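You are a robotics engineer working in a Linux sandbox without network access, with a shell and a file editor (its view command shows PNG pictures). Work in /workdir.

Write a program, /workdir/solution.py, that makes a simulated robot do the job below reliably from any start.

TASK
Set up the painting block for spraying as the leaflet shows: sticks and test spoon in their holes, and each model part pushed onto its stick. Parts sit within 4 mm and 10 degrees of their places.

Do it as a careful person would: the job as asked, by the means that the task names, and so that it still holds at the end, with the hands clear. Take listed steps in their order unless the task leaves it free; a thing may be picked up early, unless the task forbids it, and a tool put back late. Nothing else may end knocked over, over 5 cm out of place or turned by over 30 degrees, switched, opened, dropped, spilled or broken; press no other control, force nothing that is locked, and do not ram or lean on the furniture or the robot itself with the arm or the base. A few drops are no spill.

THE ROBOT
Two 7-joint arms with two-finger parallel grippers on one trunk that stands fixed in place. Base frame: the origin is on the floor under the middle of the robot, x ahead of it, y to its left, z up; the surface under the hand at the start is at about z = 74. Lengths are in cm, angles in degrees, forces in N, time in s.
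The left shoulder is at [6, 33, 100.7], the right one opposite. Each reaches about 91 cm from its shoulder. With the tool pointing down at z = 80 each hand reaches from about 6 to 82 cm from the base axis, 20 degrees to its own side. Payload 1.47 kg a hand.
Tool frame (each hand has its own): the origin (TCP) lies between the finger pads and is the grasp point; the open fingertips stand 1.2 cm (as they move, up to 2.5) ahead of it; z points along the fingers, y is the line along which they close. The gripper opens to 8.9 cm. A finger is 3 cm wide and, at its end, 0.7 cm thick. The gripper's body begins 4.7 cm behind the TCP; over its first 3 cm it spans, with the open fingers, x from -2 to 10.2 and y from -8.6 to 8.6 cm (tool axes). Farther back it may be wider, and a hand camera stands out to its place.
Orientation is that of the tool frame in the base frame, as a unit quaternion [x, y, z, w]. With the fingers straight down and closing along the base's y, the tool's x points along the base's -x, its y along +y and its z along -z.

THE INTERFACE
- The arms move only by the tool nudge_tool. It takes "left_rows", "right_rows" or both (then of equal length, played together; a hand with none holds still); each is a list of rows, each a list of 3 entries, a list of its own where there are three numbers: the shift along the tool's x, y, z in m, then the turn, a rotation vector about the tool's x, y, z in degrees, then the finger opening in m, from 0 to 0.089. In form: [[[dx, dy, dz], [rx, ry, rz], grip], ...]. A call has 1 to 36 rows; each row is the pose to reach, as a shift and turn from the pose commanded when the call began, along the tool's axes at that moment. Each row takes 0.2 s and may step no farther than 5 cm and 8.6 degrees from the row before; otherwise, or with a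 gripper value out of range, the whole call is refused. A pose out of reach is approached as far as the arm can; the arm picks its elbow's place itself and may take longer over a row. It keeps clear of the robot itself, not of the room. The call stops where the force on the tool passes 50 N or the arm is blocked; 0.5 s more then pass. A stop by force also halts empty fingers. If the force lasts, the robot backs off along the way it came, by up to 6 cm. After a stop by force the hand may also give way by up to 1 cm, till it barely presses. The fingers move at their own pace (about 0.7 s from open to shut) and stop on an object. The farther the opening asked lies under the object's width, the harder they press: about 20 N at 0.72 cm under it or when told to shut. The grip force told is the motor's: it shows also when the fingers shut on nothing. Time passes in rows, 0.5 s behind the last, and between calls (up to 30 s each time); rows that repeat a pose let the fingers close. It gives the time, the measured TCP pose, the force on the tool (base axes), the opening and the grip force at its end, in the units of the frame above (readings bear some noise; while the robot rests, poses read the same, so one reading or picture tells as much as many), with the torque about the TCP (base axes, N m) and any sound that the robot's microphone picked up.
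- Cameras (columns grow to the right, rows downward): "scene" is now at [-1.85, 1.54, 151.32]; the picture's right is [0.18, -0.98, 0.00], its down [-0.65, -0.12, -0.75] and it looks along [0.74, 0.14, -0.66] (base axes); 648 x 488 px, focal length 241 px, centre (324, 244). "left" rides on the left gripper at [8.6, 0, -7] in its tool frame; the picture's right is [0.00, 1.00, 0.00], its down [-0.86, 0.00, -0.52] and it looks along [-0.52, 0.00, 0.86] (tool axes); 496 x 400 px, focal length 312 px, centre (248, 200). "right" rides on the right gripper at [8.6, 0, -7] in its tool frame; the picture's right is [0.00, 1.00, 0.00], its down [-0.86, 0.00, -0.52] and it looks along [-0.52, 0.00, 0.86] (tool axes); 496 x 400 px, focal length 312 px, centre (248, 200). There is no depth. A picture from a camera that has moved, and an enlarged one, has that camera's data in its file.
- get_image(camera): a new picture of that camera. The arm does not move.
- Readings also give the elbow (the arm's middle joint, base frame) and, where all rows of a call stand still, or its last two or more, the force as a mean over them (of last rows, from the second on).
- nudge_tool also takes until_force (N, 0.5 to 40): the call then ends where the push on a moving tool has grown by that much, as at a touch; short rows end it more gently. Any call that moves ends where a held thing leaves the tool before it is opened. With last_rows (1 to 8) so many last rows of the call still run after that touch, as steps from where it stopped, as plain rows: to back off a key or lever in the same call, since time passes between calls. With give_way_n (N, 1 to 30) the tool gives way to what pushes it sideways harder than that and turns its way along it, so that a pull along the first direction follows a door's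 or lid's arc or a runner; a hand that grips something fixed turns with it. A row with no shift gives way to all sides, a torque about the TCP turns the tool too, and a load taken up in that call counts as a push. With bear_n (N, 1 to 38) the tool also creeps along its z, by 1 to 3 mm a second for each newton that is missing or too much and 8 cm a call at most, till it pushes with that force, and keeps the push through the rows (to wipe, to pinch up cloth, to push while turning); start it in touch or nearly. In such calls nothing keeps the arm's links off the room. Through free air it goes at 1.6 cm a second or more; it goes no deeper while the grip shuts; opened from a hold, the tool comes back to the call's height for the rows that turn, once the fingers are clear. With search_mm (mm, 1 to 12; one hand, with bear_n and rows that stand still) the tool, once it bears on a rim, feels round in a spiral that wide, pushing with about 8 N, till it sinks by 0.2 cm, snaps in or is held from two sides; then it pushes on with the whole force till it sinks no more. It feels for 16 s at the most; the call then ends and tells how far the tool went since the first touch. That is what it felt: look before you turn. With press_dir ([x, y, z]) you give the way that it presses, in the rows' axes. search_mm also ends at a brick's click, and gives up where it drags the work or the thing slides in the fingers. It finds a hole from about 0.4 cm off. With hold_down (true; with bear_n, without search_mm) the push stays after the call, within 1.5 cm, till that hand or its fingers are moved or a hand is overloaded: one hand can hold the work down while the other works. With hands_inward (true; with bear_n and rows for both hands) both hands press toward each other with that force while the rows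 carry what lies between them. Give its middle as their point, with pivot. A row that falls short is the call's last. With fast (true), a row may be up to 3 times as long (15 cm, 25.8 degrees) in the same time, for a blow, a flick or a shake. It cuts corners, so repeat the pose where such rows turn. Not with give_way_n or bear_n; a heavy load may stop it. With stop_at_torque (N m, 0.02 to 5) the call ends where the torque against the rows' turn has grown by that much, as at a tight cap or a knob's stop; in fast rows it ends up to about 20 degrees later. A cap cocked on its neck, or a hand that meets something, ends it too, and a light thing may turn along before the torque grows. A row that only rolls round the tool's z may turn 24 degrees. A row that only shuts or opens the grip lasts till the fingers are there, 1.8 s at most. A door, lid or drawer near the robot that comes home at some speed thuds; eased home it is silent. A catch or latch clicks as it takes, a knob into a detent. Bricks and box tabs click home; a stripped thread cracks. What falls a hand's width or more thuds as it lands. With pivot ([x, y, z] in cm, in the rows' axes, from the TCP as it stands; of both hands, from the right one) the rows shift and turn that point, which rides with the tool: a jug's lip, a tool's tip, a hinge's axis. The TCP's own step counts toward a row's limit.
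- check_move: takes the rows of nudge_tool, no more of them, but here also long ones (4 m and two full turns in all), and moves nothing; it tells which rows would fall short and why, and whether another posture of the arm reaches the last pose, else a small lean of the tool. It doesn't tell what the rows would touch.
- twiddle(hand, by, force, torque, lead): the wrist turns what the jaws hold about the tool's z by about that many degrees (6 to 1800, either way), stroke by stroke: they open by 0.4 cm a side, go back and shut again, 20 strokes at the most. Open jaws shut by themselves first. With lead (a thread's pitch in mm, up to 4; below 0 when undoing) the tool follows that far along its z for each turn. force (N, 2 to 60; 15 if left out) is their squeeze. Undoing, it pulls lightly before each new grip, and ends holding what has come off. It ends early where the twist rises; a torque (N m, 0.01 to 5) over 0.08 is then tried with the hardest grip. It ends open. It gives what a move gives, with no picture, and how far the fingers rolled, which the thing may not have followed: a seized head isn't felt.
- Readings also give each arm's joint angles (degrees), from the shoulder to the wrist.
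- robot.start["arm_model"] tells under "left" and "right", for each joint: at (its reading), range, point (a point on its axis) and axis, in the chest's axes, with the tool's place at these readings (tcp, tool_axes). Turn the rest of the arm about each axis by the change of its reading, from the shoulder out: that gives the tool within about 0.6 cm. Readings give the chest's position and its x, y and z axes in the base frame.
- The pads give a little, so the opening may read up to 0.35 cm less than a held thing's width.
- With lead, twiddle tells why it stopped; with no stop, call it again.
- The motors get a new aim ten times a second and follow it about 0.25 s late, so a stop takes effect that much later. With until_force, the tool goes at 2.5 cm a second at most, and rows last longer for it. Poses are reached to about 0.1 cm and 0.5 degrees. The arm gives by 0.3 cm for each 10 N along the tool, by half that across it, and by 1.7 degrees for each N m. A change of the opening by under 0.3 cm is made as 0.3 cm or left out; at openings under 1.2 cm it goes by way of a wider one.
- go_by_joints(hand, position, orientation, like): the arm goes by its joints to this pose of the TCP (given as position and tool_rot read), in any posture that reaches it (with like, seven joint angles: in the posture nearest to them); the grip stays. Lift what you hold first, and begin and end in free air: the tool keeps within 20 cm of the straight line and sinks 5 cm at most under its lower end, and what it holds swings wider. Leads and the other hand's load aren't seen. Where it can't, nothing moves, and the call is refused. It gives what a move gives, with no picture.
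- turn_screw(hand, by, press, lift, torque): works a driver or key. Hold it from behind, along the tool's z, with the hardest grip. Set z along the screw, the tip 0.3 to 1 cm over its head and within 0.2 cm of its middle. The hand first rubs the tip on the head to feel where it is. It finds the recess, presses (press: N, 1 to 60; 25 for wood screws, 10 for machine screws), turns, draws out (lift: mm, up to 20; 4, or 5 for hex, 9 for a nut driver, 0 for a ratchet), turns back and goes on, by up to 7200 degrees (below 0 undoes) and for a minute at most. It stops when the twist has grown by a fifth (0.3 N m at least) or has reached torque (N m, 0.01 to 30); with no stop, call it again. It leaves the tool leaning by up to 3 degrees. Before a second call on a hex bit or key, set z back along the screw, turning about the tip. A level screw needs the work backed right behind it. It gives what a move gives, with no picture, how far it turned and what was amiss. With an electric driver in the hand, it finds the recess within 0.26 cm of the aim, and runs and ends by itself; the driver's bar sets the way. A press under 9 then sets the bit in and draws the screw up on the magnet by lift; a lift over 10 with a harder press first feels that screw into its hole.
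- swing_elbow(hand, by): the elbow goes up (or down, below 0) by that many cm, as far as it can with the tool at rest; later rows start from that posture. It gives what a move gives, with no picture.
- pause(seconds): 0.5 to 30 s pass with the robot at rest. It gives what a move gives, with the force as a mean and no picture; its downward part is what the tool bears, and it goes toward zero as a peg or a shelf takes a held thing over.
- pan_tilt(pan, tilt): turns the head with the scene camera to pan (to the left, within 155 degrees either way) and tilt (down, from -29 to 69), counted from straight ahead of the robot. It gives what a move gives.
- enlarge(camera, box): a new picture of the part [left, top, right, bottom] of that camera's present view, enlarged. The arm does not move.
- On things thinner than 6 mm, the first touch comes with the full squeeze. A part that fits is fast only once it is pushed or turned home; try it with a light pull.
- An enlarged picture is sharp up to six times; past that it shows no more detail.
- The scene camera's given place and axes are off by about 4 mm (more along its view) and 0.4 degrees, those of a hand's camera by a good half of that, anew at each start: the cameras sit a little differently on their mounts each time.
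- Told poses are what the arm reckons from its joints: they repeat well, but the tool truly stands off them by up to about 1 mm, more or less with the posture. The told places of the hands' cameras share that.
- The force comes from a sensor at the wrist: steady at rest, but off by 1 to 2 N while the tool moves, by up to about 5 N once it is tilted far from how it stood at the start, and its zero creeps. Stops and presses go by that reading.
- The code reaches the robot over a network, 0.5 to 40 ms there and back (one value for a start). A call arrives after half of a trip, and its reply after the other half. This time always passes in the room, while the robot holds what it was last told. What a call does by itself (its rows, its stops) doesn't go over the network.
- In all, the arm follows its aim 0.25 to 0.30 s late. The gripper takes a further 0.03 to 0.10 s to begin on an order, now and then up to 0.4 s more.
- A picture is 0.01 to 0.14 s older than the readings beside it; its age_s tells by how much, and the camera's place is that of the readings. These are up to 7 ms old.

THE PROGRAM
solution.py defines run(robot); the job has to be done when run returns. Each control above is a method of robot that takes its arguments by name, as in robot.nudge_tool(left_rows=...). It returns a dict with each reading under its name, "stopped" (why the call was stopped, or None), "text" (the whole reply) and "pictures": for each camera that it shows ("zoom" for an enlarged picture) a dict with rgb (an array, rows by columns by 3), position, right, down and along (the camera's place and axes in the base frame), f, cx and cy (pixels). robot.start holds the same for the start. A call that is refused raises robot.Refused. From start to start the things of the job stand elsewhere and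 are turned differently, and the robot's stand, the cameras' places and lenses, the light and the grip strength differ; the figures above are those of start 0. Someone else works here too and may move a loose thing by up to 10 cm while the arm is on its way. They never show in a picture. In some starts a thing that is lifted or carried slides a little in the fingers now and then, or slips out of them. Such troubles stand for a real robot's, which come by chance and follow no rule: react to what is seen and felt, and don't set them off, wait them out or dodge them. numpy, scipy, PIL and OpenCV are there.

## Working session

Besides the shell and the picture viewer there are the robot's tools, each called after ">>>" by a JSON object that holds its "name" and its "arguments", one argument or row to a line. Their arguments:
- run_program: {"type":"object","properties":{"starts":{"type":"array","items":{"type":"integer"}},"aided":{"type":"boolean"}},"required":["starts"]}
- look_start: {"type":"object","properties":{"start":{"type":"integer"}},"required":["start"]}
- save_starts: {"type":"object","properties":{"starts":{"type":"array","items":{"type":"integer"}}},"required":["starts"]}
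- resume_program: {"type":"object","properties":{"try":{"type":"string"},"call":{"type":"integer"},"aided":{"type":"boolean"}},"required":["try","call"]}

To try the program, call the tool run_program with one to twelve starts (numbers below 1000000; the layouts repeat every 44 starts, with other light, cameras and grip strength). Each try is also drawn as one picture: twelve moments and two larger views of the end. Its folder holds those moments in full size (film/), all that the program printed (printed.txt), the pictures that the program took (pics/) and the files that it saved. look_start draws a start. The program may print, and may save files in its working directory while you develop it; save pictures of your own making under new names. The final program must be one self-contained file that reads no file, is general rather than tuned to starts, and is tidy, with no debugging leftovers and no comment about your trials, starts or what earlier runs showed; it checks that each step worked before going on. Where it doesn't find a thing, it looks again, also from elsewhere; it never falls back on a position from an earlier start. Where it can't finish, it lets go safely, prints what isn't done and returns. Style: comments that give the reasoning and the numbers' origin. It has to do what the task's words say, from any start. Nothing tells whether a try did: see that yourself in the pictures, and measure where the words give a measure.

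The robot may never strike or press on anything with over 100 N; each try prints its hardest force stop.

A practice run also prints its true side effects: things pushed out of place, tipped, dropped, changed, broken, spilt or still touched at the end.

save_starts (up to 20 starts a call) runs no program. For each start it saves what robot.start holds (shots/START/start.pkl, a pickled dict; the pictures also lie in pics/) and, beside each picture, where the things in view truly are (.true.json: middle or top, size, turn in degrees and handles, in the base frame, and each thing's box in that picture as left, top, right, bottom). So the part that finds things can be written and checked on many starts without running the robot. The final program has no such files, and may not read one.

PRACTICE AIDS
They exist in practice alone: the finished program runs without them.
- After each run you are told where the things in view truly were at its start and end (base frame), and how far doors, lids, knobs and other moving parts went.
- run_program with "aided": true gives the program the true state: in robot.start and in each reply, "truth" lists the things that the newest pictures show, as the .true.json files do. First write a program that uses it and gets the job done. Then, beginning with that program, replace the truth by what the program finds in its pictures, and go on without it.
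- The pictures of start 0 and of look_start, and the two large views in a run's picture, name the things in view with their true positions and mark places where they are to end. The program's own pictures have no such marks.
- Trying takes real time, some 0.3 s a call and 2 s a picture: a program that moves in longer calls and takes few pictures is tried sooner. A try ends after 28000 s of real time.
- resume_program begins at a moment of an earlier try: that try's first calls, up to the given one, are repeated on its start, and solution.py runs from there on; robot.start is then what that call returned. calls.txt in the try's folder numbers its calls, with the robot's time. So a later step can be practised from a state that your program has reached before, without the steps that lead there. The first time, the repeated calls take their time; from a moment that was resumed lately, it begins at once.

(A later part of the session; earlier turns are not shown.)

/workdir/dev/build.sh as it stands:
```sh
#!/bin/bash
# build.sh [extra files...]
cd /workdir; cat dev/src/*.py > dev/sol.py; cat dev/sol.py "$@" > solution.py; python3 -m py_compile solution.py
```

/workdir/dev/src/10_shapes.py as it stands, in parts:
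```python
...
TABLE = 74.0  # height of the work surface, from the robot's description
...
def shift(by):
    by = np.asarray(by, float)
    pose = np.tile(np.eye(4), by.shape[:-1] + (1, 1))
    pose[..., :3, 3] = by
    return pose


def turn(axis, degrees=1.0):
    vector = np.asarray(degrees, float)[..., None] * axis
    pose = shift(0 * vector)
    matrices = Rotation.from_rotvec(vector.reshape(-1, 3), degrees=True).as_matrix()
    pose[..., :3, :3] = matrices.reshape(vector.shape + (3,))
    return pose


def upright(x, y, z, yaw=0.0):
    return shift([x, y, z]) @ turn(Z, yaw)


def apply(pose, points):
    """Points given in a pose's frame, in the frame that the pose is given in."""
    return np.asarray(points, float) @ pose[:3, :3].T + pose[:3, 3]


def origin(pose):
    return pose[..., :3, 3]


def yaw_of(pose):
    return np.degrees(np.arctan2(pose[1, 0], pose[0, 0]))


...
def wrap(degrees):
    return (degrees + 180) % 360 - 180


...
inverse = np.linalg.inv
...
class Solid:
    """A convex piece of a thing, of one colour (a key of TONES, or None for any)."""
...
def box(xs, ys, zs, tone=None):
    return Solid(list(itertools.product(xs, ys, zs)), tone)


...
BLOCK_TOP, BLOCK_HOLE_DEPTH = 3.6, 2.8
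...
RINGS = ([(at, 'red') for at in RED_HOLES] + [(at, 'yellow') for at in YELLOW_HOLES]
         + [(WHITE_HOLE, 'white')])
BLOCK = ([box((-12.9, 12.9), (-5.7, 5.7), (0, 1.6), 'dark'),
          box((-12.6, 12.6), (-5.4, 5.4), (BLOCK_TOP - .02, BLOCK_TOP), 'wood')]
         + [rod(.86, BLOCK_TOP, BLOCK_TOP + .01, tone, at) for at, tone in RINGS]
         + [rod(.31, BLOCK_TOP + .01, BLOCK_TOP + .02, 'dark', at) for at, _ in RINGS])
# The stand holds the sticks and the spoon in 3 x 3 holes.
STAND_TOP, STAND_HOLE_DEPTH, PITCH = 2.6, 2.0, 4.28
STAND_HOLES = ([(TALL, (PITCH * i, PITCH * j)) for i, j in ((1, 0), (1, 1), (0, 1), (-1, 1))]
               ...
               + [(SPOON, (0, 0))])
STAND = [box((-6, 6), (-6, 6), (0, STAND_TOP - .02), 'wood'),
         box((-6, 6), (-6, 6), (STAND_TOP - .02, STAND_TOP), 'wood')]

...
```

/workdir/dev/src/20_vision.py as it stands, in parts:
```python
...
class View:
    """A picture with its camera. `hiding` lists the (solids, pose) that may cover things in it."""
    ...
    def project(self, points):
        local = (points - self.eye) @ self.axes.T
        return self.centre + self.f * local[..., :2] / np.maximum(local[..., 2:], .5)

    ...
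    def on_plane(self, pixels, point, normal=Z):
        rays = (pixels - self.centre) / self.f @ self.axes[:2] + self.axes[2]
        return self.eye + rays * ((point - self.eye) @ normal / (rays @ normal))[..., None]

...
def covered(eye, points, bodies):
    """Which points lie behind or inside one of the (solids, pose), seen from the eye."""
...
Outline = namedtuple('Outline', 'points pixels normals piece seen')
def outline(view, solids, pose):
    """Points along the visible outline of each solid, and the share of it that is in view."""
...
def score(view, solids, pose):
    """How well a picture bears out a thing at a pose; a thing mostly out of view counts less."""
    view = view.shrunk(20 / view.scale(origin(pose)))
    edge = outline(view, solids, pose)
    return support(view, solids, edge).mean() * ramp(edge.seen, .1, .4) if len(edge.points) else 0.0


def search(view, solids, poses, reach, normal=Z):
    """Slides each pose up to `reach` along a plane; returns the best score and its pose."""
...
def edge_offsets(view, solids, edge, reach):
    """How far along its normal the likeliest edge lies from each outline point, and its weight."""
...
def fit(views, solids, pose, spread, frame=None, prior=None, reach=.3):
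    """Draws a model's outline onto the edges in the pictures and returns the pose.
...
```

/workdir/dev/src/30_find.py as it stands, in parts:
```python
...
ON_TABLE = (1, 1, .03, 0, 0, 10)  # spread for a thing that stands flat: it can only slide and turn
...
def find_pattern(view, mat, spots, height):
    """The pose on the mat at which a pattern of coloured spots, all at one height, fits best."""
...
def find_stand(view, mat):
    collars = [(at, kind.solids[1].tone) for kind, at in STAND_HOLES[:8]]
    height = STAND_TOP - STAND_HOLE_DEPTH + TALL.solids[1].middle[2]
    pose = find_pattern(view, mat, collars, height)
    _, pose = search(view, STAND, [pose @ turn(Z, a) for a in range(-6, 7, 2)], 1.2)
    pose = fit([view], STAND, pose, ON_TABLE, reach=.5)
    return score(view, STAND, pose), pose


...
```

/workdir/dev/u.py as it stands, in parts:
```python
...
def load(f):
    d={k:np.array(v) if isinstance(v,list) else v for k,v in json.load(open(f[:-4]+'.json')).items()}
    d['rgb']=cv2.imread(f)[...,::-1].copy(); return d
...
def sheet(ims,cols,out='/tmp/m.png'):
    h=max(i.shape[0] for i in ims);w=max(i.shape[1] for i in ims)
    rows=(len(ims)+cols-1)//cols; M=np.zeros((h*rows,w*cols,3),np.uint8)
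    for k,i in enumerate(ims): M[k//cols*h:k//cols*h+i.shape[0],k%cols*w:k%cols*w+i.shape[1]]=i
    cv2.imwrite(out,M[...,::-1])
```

View /tmp/m.png

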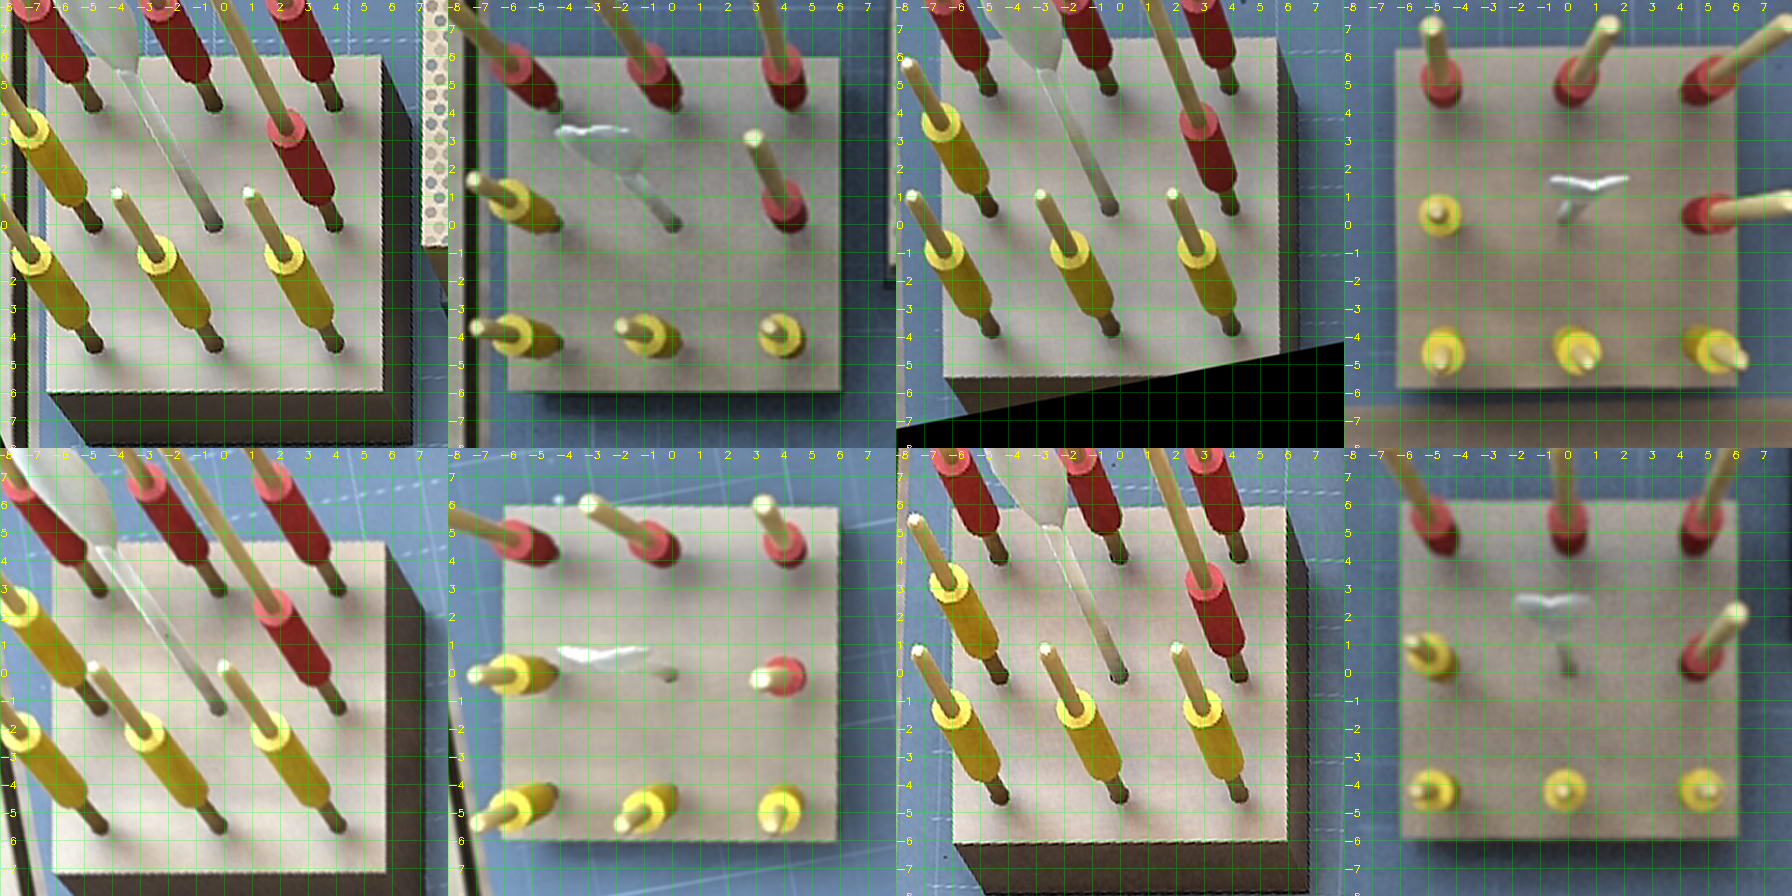

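```bash
cd /workdir/dev; python3 - <<'EOF'
import re
p='src/10_shapes.py'; s=open(p).read()
s=s.replace("2.6, 2.0, 4.28","2.6, 2.0, 4.2")
s=s.replace("""STAND = [box((-6, 6), (-6, 6), (0, STAND_TOP - .02), 'wood'),
         box((-6, 6), (-6, 6), (STAND_TOP - .02, STAND_TOP), 'wood')]""","""STAND = [box((-6, 6), (-6, 6), (0, STAND_TOP - .02)),
         box((-6, 6), (-6, 6), (STAND_TOP - .02, STAND_TOP))]""")
s=s.replace("""          box((-12.6, 12.6), (-5.4, 5.4), (BLOCK_TOP - .02, BLOCK_TOP), 'wood')]""","""          box((-12.6, 12.6), (-5.4, 5.4), (1.6, BLOCK_TOP), 'wood')]""")
open(p,'w').write(s)
p='src/30_find.py'; s=open(p).read()
s=s.replace("""    pose = find_pattern(view, mat, collars, height)
    _, pose = search(view, STAND, [pose @ turn(Z, a) for a in range(-6, 7, 2)], 1.2)
    pose = fit([view], STAND, pose, ON_TABLE, reach=.5)
""","""    pose = fit([view], STAND, find_pattern(view, mat, collars, height), ON_TABLE, reach=.5)
""")
open(p,'w').write(s)
EOF
./build.sh; cat > t3.py <<'EOF'
from t1 import *
import glob
CAM=np.eye(4); CAM[:3,:3]=np.array([[0,1,0],[-.8557,0,-.5175],[-.5175,0,.8557]]).T; CAM[:3,3]=[8.6,0,-7]
def tool_of(p):
    T=np.eye(4); T[:3,:3]=np.array([p['right'],p['down'],p['along']]).T; T[:3,3]=p['position']; return T@inverse(CAM)
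def pads(w,hw=1.6,th=.6,z0=-2.55,z1=1.2,r=.3):
    out=[]
    for sg in (1,-1):
        pts=[(sx*(hw-r+r*np.cos(a)),sg*y,zc+sz*r*np.sin(a)) for sx in (1,-1) for zc,sz in ((z1-r,1),(z0+r,-1)) for a in np.radians([0,30,60,90]) for y in (w/2,w/2+th)]
        out.append(Solid(pts,'dark'))
    return out
if __name__=='__main__':
  ims=[];D=[]
  for s in range(20):
    st=pickle.load(open(f'../shots/{s}/start.pkl','rb'))
    for h in ('left','right'):
        p=st['pictures'][h]; T=tool_of(p); 
        T2=shift(st[h+'_position']); T2[:3,:3]=Rotation.from_quat(st[h+'_tool_rot']).as_matrix()
        d=inverse(T2)@T@CAM; D.append([*origin(d),*d[:3,2]*100,st[h+'_gripper_width']])
  print(np.mean(D,0),np.std(D,0))
  for f in ['../runs/011_start11/pics/017_left.png','../runs/011_start0/pics/014_left.png','../runs/011_start13/pics/023_right.png']:
        p=load(f); T=tool_of(p); v=View(p); k=4
        P=fit([v],pads(8.88),T,(.2,.2,.2,0,0,0),frame=T,reach=.35); print(origin(inverse(T)@P),score(v,pads(8.88),P))
        im=cv2.resize((255*(p['rgb']/255.)**.6).astype(np.uint8),None,fx=k,fy=k,interpolation=cv2.INTER_CUBIC)
        for q in outline(v,pads(8.88),P).pixels: cv2.circle(im,tuple(np.round((q+.5)*k-.5).astype(int)),1,(0,255,0),-1)
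        ims.append(im[235*k:])
  sheet(ims,1)
EOF
python3 t3.py
```

```text
[  8.57   0.    -6.93 -51.71  -0.02  85.59   8.88] [0.04 0.04 0.02 0.1  0.1  0.06 0.  ]
[ 0.12 -0.14 -0.08] 0.6052950620651245
[-0.1   0.01  0.02] 0.5523433089256287
[ 0.    0.08 -0.11] 0.6269448399543762
```

View /tmp/m.png

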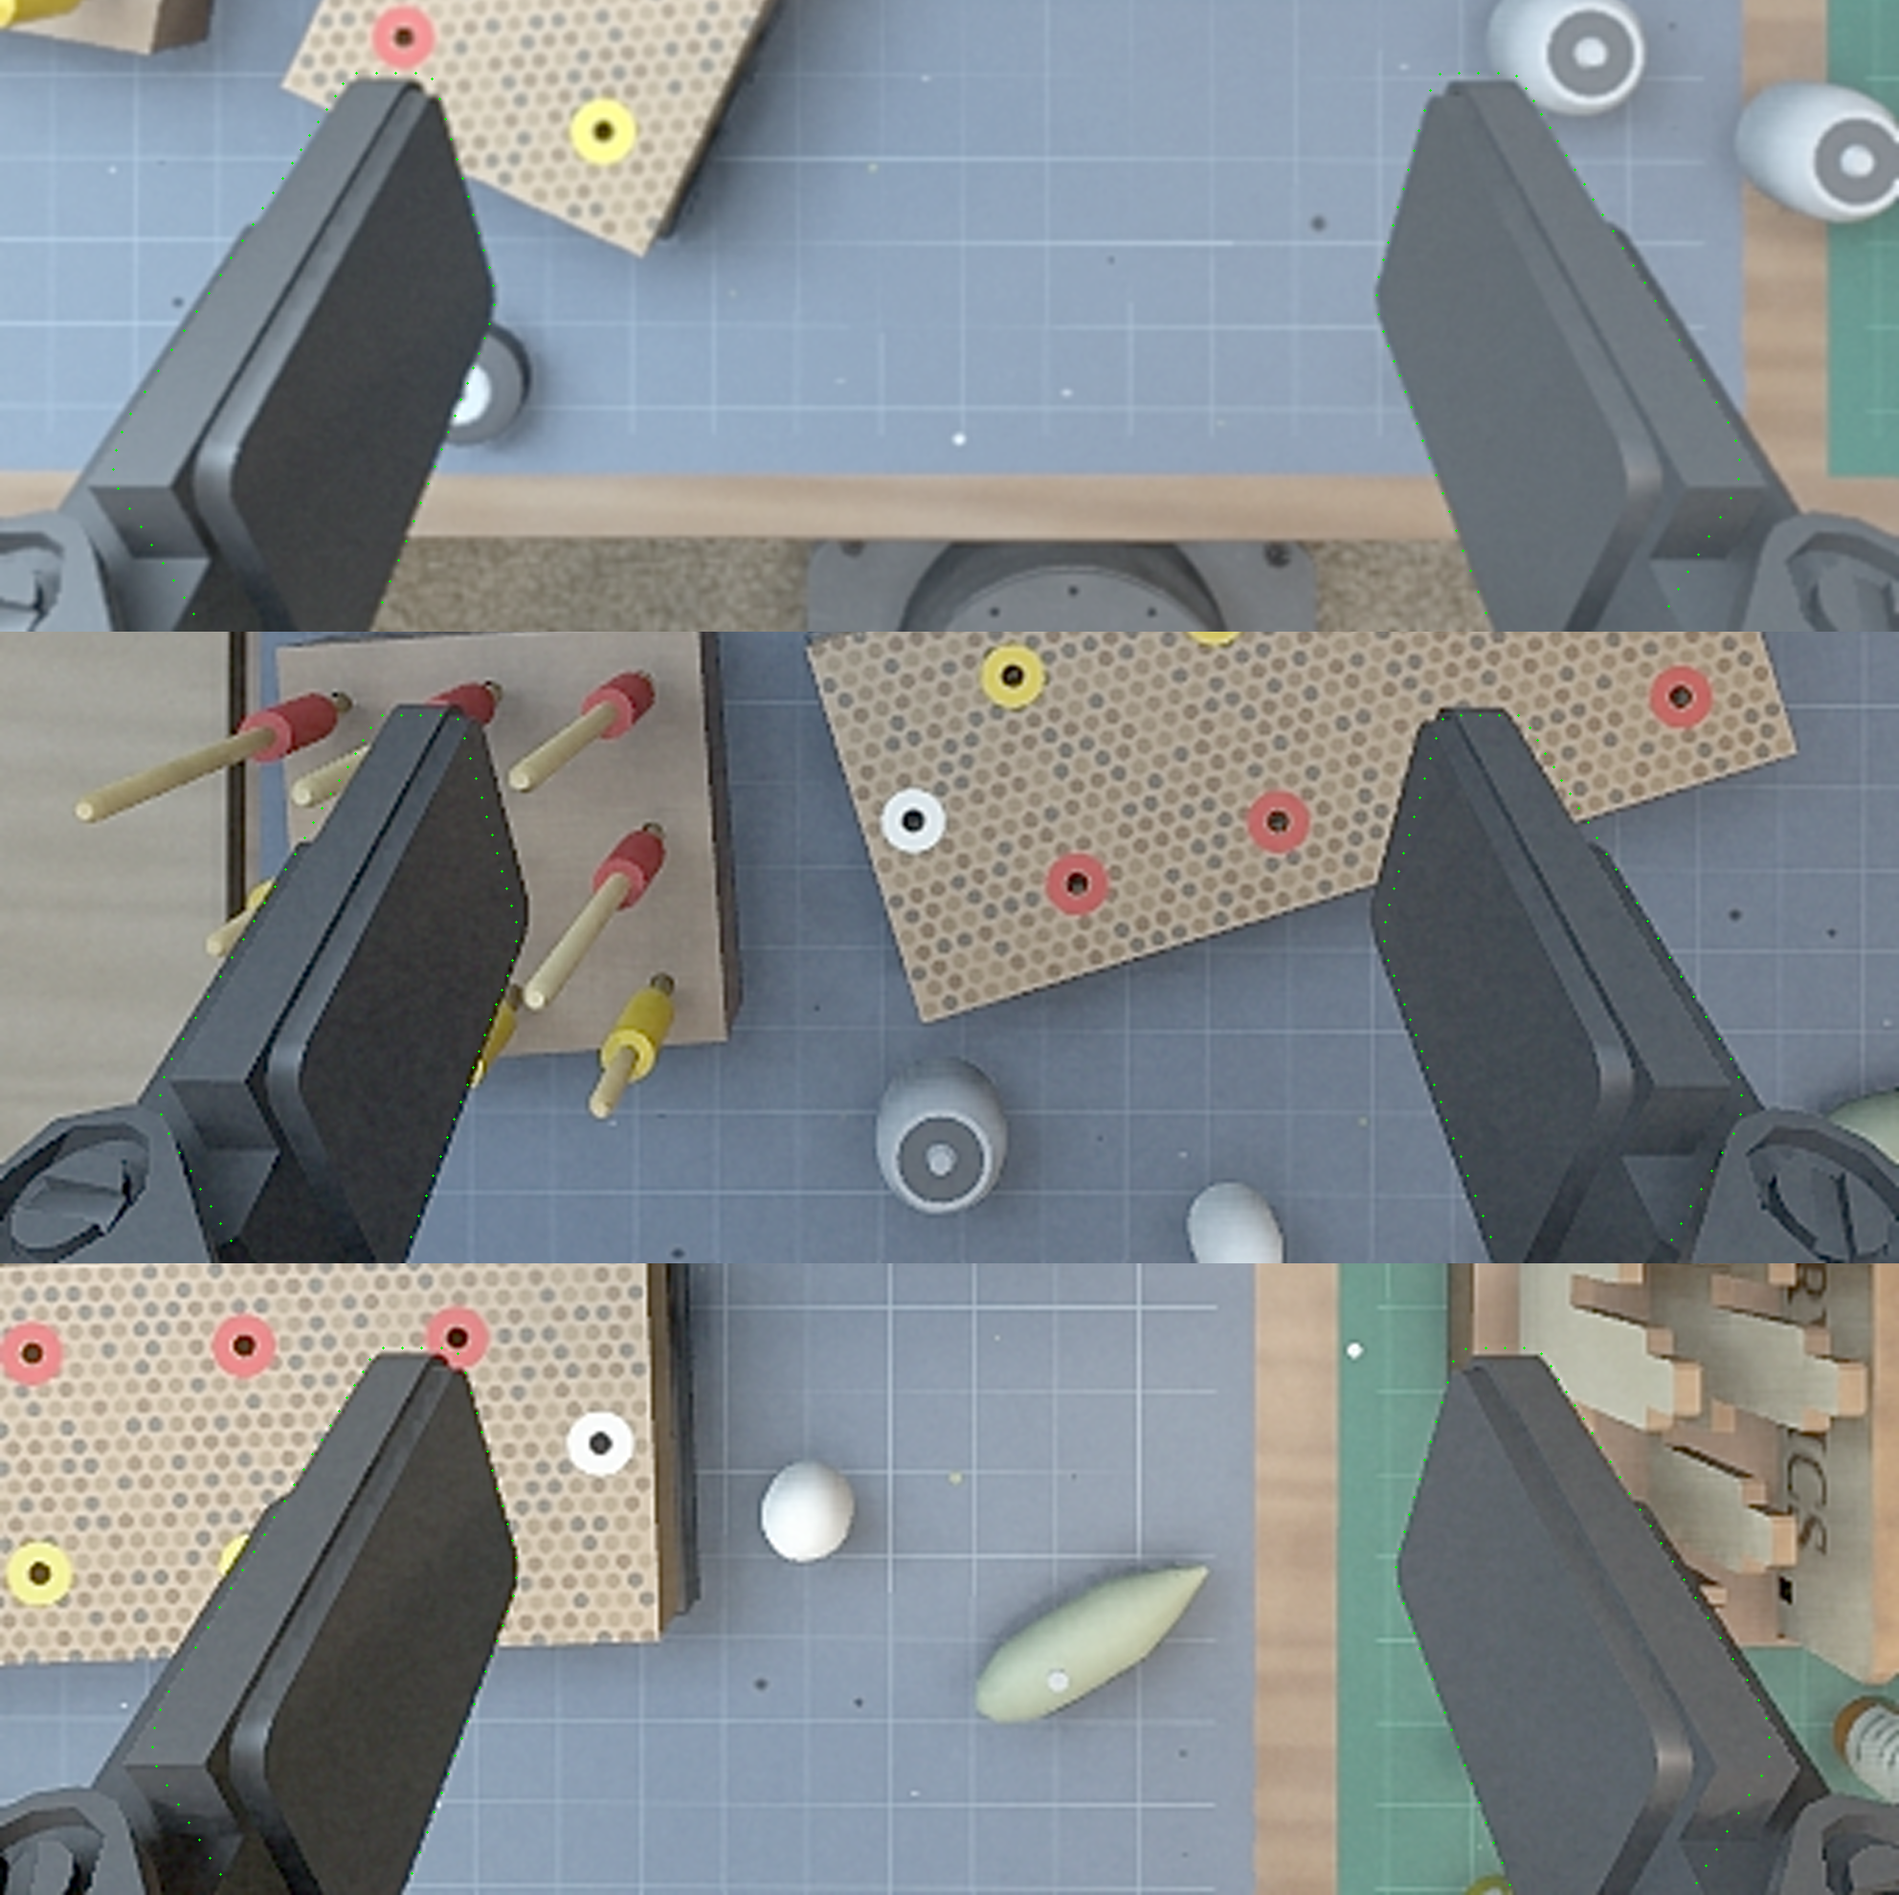

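```bash
cd /workdir/dev; cat > t4.py <<'EOF'
from t3 import *
def slab(hw,y0,y1,z0,z1,r):
    return Solid([(sx*(hw-r+r*np.cos(a)),y,z1-r+r*np.sin(a)) for sx in (1,-1) for a in np.radians([0,30,60,90]) for y in (y0,y1)]+[(sx*hw,y,z0) for sx in (1,-1) for y in (y0,y1)],'dark')
def fingers(q,w=8.88):
    hw,th,z1,r,ins,pt,r2=q
    return [s for sg in (1,-1) for s in (slab(hw,sg*(w/2+pt),sg*(w/2+th),-2.4,z1,r),slab(hw-ins,sg*w/2,sg*(w/2+pt),-2.4,z1-ins,r2))]
def tops(v,S,P):
    e=outline(v,S,P); back=inverse(P)
    # outer silhouette only
    far=v.eye+(v.on_plane(e.pixels+1.0*e.normals,v.eye+30*v.axes[2],v.axes[2])-v.eye)
    k=~covered(v.eye,far,[(S,P)])&(apply(back,e.points)[:,2]>-1.6)&((apply(back,e.points)[:,2]>-.2)|(apply(back,e.points)[:,0]<0))
    return Outline(e.points[k],e.pixels[k],e.normals[k],e.piece[k],1)
if __name__=='__main__':
    pics=[]
    for s in range(20):
        st=pickle.load(open(f'../shots/{s}/start.pkl','rb')); pics+=[st['pictures'][h] for h in ('left','right')]
    V=[View(p) for p in pics]; T=[tool_of(p) for p in pics]
    q=np.array([1.6,.6,1.2,.4,.1,.2,.3]); t=np.zeros((40,3))
    for i,(v,Ti) in enumerate(zip(V,T)):
        sc,P=search(v,fingers(q),[Ti@shift(CAM[:3,2]*d) for d in np.arange(-.45,.5,.15)],.6,v.axes[2]); P=fit([v],fingers(q),P,(.3,.3,.3,0,0,0),reach=.15); t[i]=origin(inverse(Ti)@P)
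    print(t.mean(0),t.std(0))
    for it,reach in enumerate((4,3,3,2,2,1.5,1.5)):
        A=[];b=[];S=fingers(q); Sq=[fingers(q+.01*np.eye(7)[j]) for j in range(7)]
        for i,(v,Ti) in enumerate(zip(V,T)):
            P=Ti@shift(t[i]); e=tops(v,S,P); off,w=edge_offsets(v,S,e,reach); w=np.sqrt(w/(1+(2.5*off/reach)**2))
            J=np.zeros((len(off),127))
            def sup(S_,P_):
                return np.array([(v.project(apply(P_,s.points))@e.normals.T).max(0) for s in S_])[e.piece,np.arange(len(off))]
            s0=sup(S,P)
            for j in range(7): J[:,j]=(sup(Sq[j],P)-s0)/.01
            for j in range(3): J[:,7+3*i+j]=((v.project(e.points+.01*Ti[:3,j])-e.pixels)*e.normals).sum(1)/.01
            A.append(J*w[:,None]); b.append(off*w)
        G=np.zeros((1,127)); G[0,9::3]=100; A.append(G); b.append([-100*t[:,2].sum()])
        A.append(np.eye(127)*3); b.append(np.zeros(127))
        A=np.vstack(A);b=np.concatenate(b); x=np.linalg.lstsq(A,b,rcond=None)[0]; q+=x[:7]; t+=x[7:].reshape(40,3)
        print(np.round(q,3).tolist(),np.round(t.mean(0),3).tolist(),t.std(0),b.std())
    print(t.T)
EOF
python3 t4.py
```

```text
[ 0.13 -0.02 -0.15] [0.19 0.13 0.22]
[1.585, 0.638, 1.123, 0.365, 0.072, 0.218, 0.361] [0.084, -0.014, -0.0] [0.19 0.13 0.23] 10.079625598728693
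[1.57, 0.672, 1.156, 0.323, 0.086, 0.207, 0.301] [0.053, -0.013, 0.0] [0.19 0.13 0.24] 0.4072176390697608
[1.566, 0.685, 1.172, 0.317, 0.093, 0.191, 0.281] [0.044, -0.013, 0.0] [0.19 0.13 0.26] 0.3415624406381703
[1.57, 0.688, 1.186, 0.33, 0.106, 0.189, 0.269] [0.038, -0.013, 0.0] [0.19 0.13 0.26] 0.25244673967630776
[1.574, 0.688, 1.195, 0.344, 0.113, 0.192, 0.267] [0.035, -0.013, 0.0] [0.19 0.13 0.26] 0.24273295716097187
[1.577, 0.687, 1.198, 0.353, 0.115, 0.195, 0.268] [0.035, -0.013, 0.0] [0.19 0.13 0.26] 0.21157778346557174
[1.579, 0.686, 1.202, 0.362, 0.118, 0.195, 0.27] [0.035, -0.013, 0.0] [0.19 0.13 0.26] 0.211281870138003
[[-0.35 -0.06 -0.03  0.07 -0.08  0.11 -0.22 -0.42  0.21  0.15  0.13  0.14  0.47  0.47  0.13  0.01  0.06 -0.3   0.1  -0.24  0.07  0.27 -0.02  0.08 -0.04  0.2   0.07 -0.12  0.3   0.13 -0.07  0.14
  -0.12  0.24  0.11  0.04 -0.01 -0.02 -0.11 -0.12]
 [ 0.01 -0.1   0.36 -0.02 -0.03  0.02 -0.03 -0.11  0.21 -0.04 -0.03 -0.03 -0.   -0.07  0.17 -0.07 -0.31 -0.13 -0.07  0.17 -0.04  0.13 -0.13 -0.02  0.07 -0.15  0.11  0.07  0.18 -0.09  0.2   0.
  -0.05 -0.1  -0.26 -0.02 -0.19 -0.17  0.06 -0.05]
 [ 0.51  0.2  -0.11 -0.05 -0.01  0.21  0.19  0.36 -0.37  0.12 -0.43 -0.11  0.07 -0.49 -0.32 -0.3  -0.02  0.23  0.26 -0.02 -0.29 -0.41  0.04  0.14  0.8   0.01 -0.12 -0.05 -0.38  0.    0.21 -0.34
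   0.03 -0.05  0.12 -0.1   0.15  0.02  0.28 -0.  ]]
```

```bash
cd /workdir/dev; cat > t5.py <<'EOF'
from t4 import *
q=[1.6,.7,1.2,.4,.1,.2,.3]; q=[1.58,.69,1.2,.37,.12,.2,.27]
for s in (0,1,3,6,7,10,11,13):
    d=f'../runs/011_start{s}/'; tr=pickle.load(open(d+'truth.pkl','rb')); tb=[x for x in tr if 'block' in x['name']][0]
    for n in ('014_left','017_left','021_right','023_right'):
        try: p=load(d+f'pics/{n}.png')
        except: continue
        v=View(p); T=tool_of(p)
        sc,P=search(v,fingers(q),[T@shift(CAM[:3,2]*d) for d in np.arange(-.9,1,.1)],.8,v.axes[2]); P=fit([v],fingers(q),P,(.3,.3,.3,0,0,0),reach=.15); t=origin(P)-origin(T)
        v.eye=v.eye-t; v.hiding=[(fingers(q),T)]
        B=upright(*tb['centre'][:2],TABLE,tb['yaw'])
        if outline(v,BLOCK,B).seen<.5: continue
        P=fit([v],BLOCK[2:],B,(.5,.5,.5,0,0,2),reach=.5)
        print(s,n,'cam off',v.axes@t,'block err',origin(P)-origin(B),'%.2f %.2f'%(wrap(yaw_of(P)-yaw_of(B)),score(v,BLOCK,P)))
EOF
python3 t5.py
```

```text
0 014_left cam off [0.   0.04 0.37] block err [-0.02  0.18 -0.33] 0.31 0.85
0 017_left cam off [-0.    0.07  0.32] block err [ 0.02  0.17 -0.45] 0.27 0.80
1 014_left cam off [ 0.34  0.01 -0.15] block err [-0.13 -0.03 -0.16] -0.15 0.80
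1 017_left cam off [ 0.35  0.03 -0.1 ] block err [-0.15 -0.07 -0.16] -0.19 0.82
3 014_left cam off [-0.03  0.03  0.11] block err [ 0.02 -0.05 -0.19] -0.50 0.85
3 017_left cam off [-0.04  0.02  0.18] block err [-0.06 -0.09 -0.16] -0.52 0.84
6 017_left cam off [-0.01 -0.28 -0.61] block err [-0.13 -0.03 -0.15] -0.06 0.83
6 023_right cam off [-0.07 -0.18 -0.76] block err [-0.21  0.08 -0.06] 0.00 0.83
7 014_left cam off [ 0.17 -0.04 -0.39] block err [-0.2  -0.   -0.13] -0.05 0.84
7 017_left cam off [ 0.16 -0.02 -0.38] block err [-0.18 -0.01 -0.2 ] -0.11 0.73
7 021_right cam off [-0.08  0.06 -0.33] block err [-0.23  0.02 -0.32] 0.19 0.80
10 017_left cam off [-0.03  0.01 -0.35] block err [-0.23  0.03 -0.26] -0.13 0.81
10 023_right cam off [ 0.11  0.01 -0.7 ] block err [ 0.04 -0.11 -0.37] -0.40 0.80
11 014_left cam off [-0.13  0.07 -0.32] block err [-0.16 -0.06 -0.5 ] -0.10 0.84
11 017_left cam off [-0.13  0.02 -0.23] block err [-0.14 -0.08 -0.46] -0.21 0.84
13 014_left cam off [ 0.1  -0.06 -0.18] block err [-0.1  -0.06 -0.18] 0.30 0.80
13 017_left cam off [ 0.1  -0.04 -0.27] block err [-0.11 -0.05 -0.22] 0.30 0.82
13 023_right cam off [ 0.05  0.06 -0.01] block err [-0.12 -0.16 -0.32] 0.07 0.84
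```

```bash
cd /workdir/dev; cat > t6.py <<'EOF'
from t4 import *
from scipy.optimize import least_squares
# per-hole measurement, then look at the residual pattern for scale/distortion
R=[]
for s in (0,1,3,6,7,10,11,13):
    d=f'../runs/011_start{s}/'; tr=pickle.load(open(d+'truth.pkl','rb')); tb=[x for x in tr if 'block' in x['name']][0]
    obs=[]
    for n in ('012_left','014_left','017_left'):
        p=load(d+f'pics/{n}.png'); v=View(p); T=tool_of(p); v.hiding=[(pads(8.,2,1.8,-4,1.9),T)]
        B=upright(*tb['centre'][:2],TABLE,tb['yaw'])
        P=fit([v],BLOCK[2:],B,(.5,.5,.5,0,0,2),reach=.5)
        for i,(at,_) in enumerate(RINGS):
            S=[BLOCK[2+i],BLOCK[11+i]]
            if outline(v,S,P).seen<.99: continue
            Q=fit([v],S,P,(1,1,0,0,0,0),reach=.25); obs.append((v,i,v.project(apply(Q,[*at,3.6]))))
    def res(x):
        r=[]
        for v,i,uv in obs:
            W=apply(upright(x[0],x[1],TABLE+x[2],x[3]),[RINGS[i][0][0]*x[4],RINGS[i][0][1]*x[5],3.6])
            l=Rotation.from_rotvec(x[7:10],degrees=True).apply(v.axes@(W-v.eye)); m=l[:2]/l[2]; r+=list(v.centre+v.f*m*(1+x[6]*(m@m))-uv)
        return np.array(r)
    o=least_squares(res,[*tb['centre'][:2],0,tb['yaw'],1,1,0,0,0,0]); print(s,len(obs),np.round(o.x[[2,4,5,6,7,8,9]],4).tolist(),'%.2f'%o.fun.std())
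EOF
python3 t6.py
```

```text
0 20 [-0.7906, 0.9992, 1.0024, 0.0044, 0.1691, -0.045, 0.3117] 0.26
1 20 [-0.0661, 1.0005, 0.9994, 0.0058, 0.211, -0.1176, -0.1284] 0.13
3 20 [-0.3029, 1.0007, 0.9997, -0.0005, 0.2818, 0.0102, -0.1862] 0.08
6 15 [0.3145, 1.0045, 1.005, 0.0032, -0.1258, -0.2531, -0.1599] 0.25
7 19 [0.3048, 0.9997, 0.9988, -0.0005, -0.0508, -0.0417, 0.163] 0.10
10 10 [0.1815, 0.9983, 0.9987, 0.0015, -0.0763, -0.1516, 0.1759] 0.02
11 20 [-0.1956, 0.9981, 0.9996, -0.0016, 0.1459, 0.0308, 0.1236] 0.16
13 18 [0.032, 1.0001, 1.0008, 0.0025, -0.1579, -0.1251, -0.063] 0.04
```

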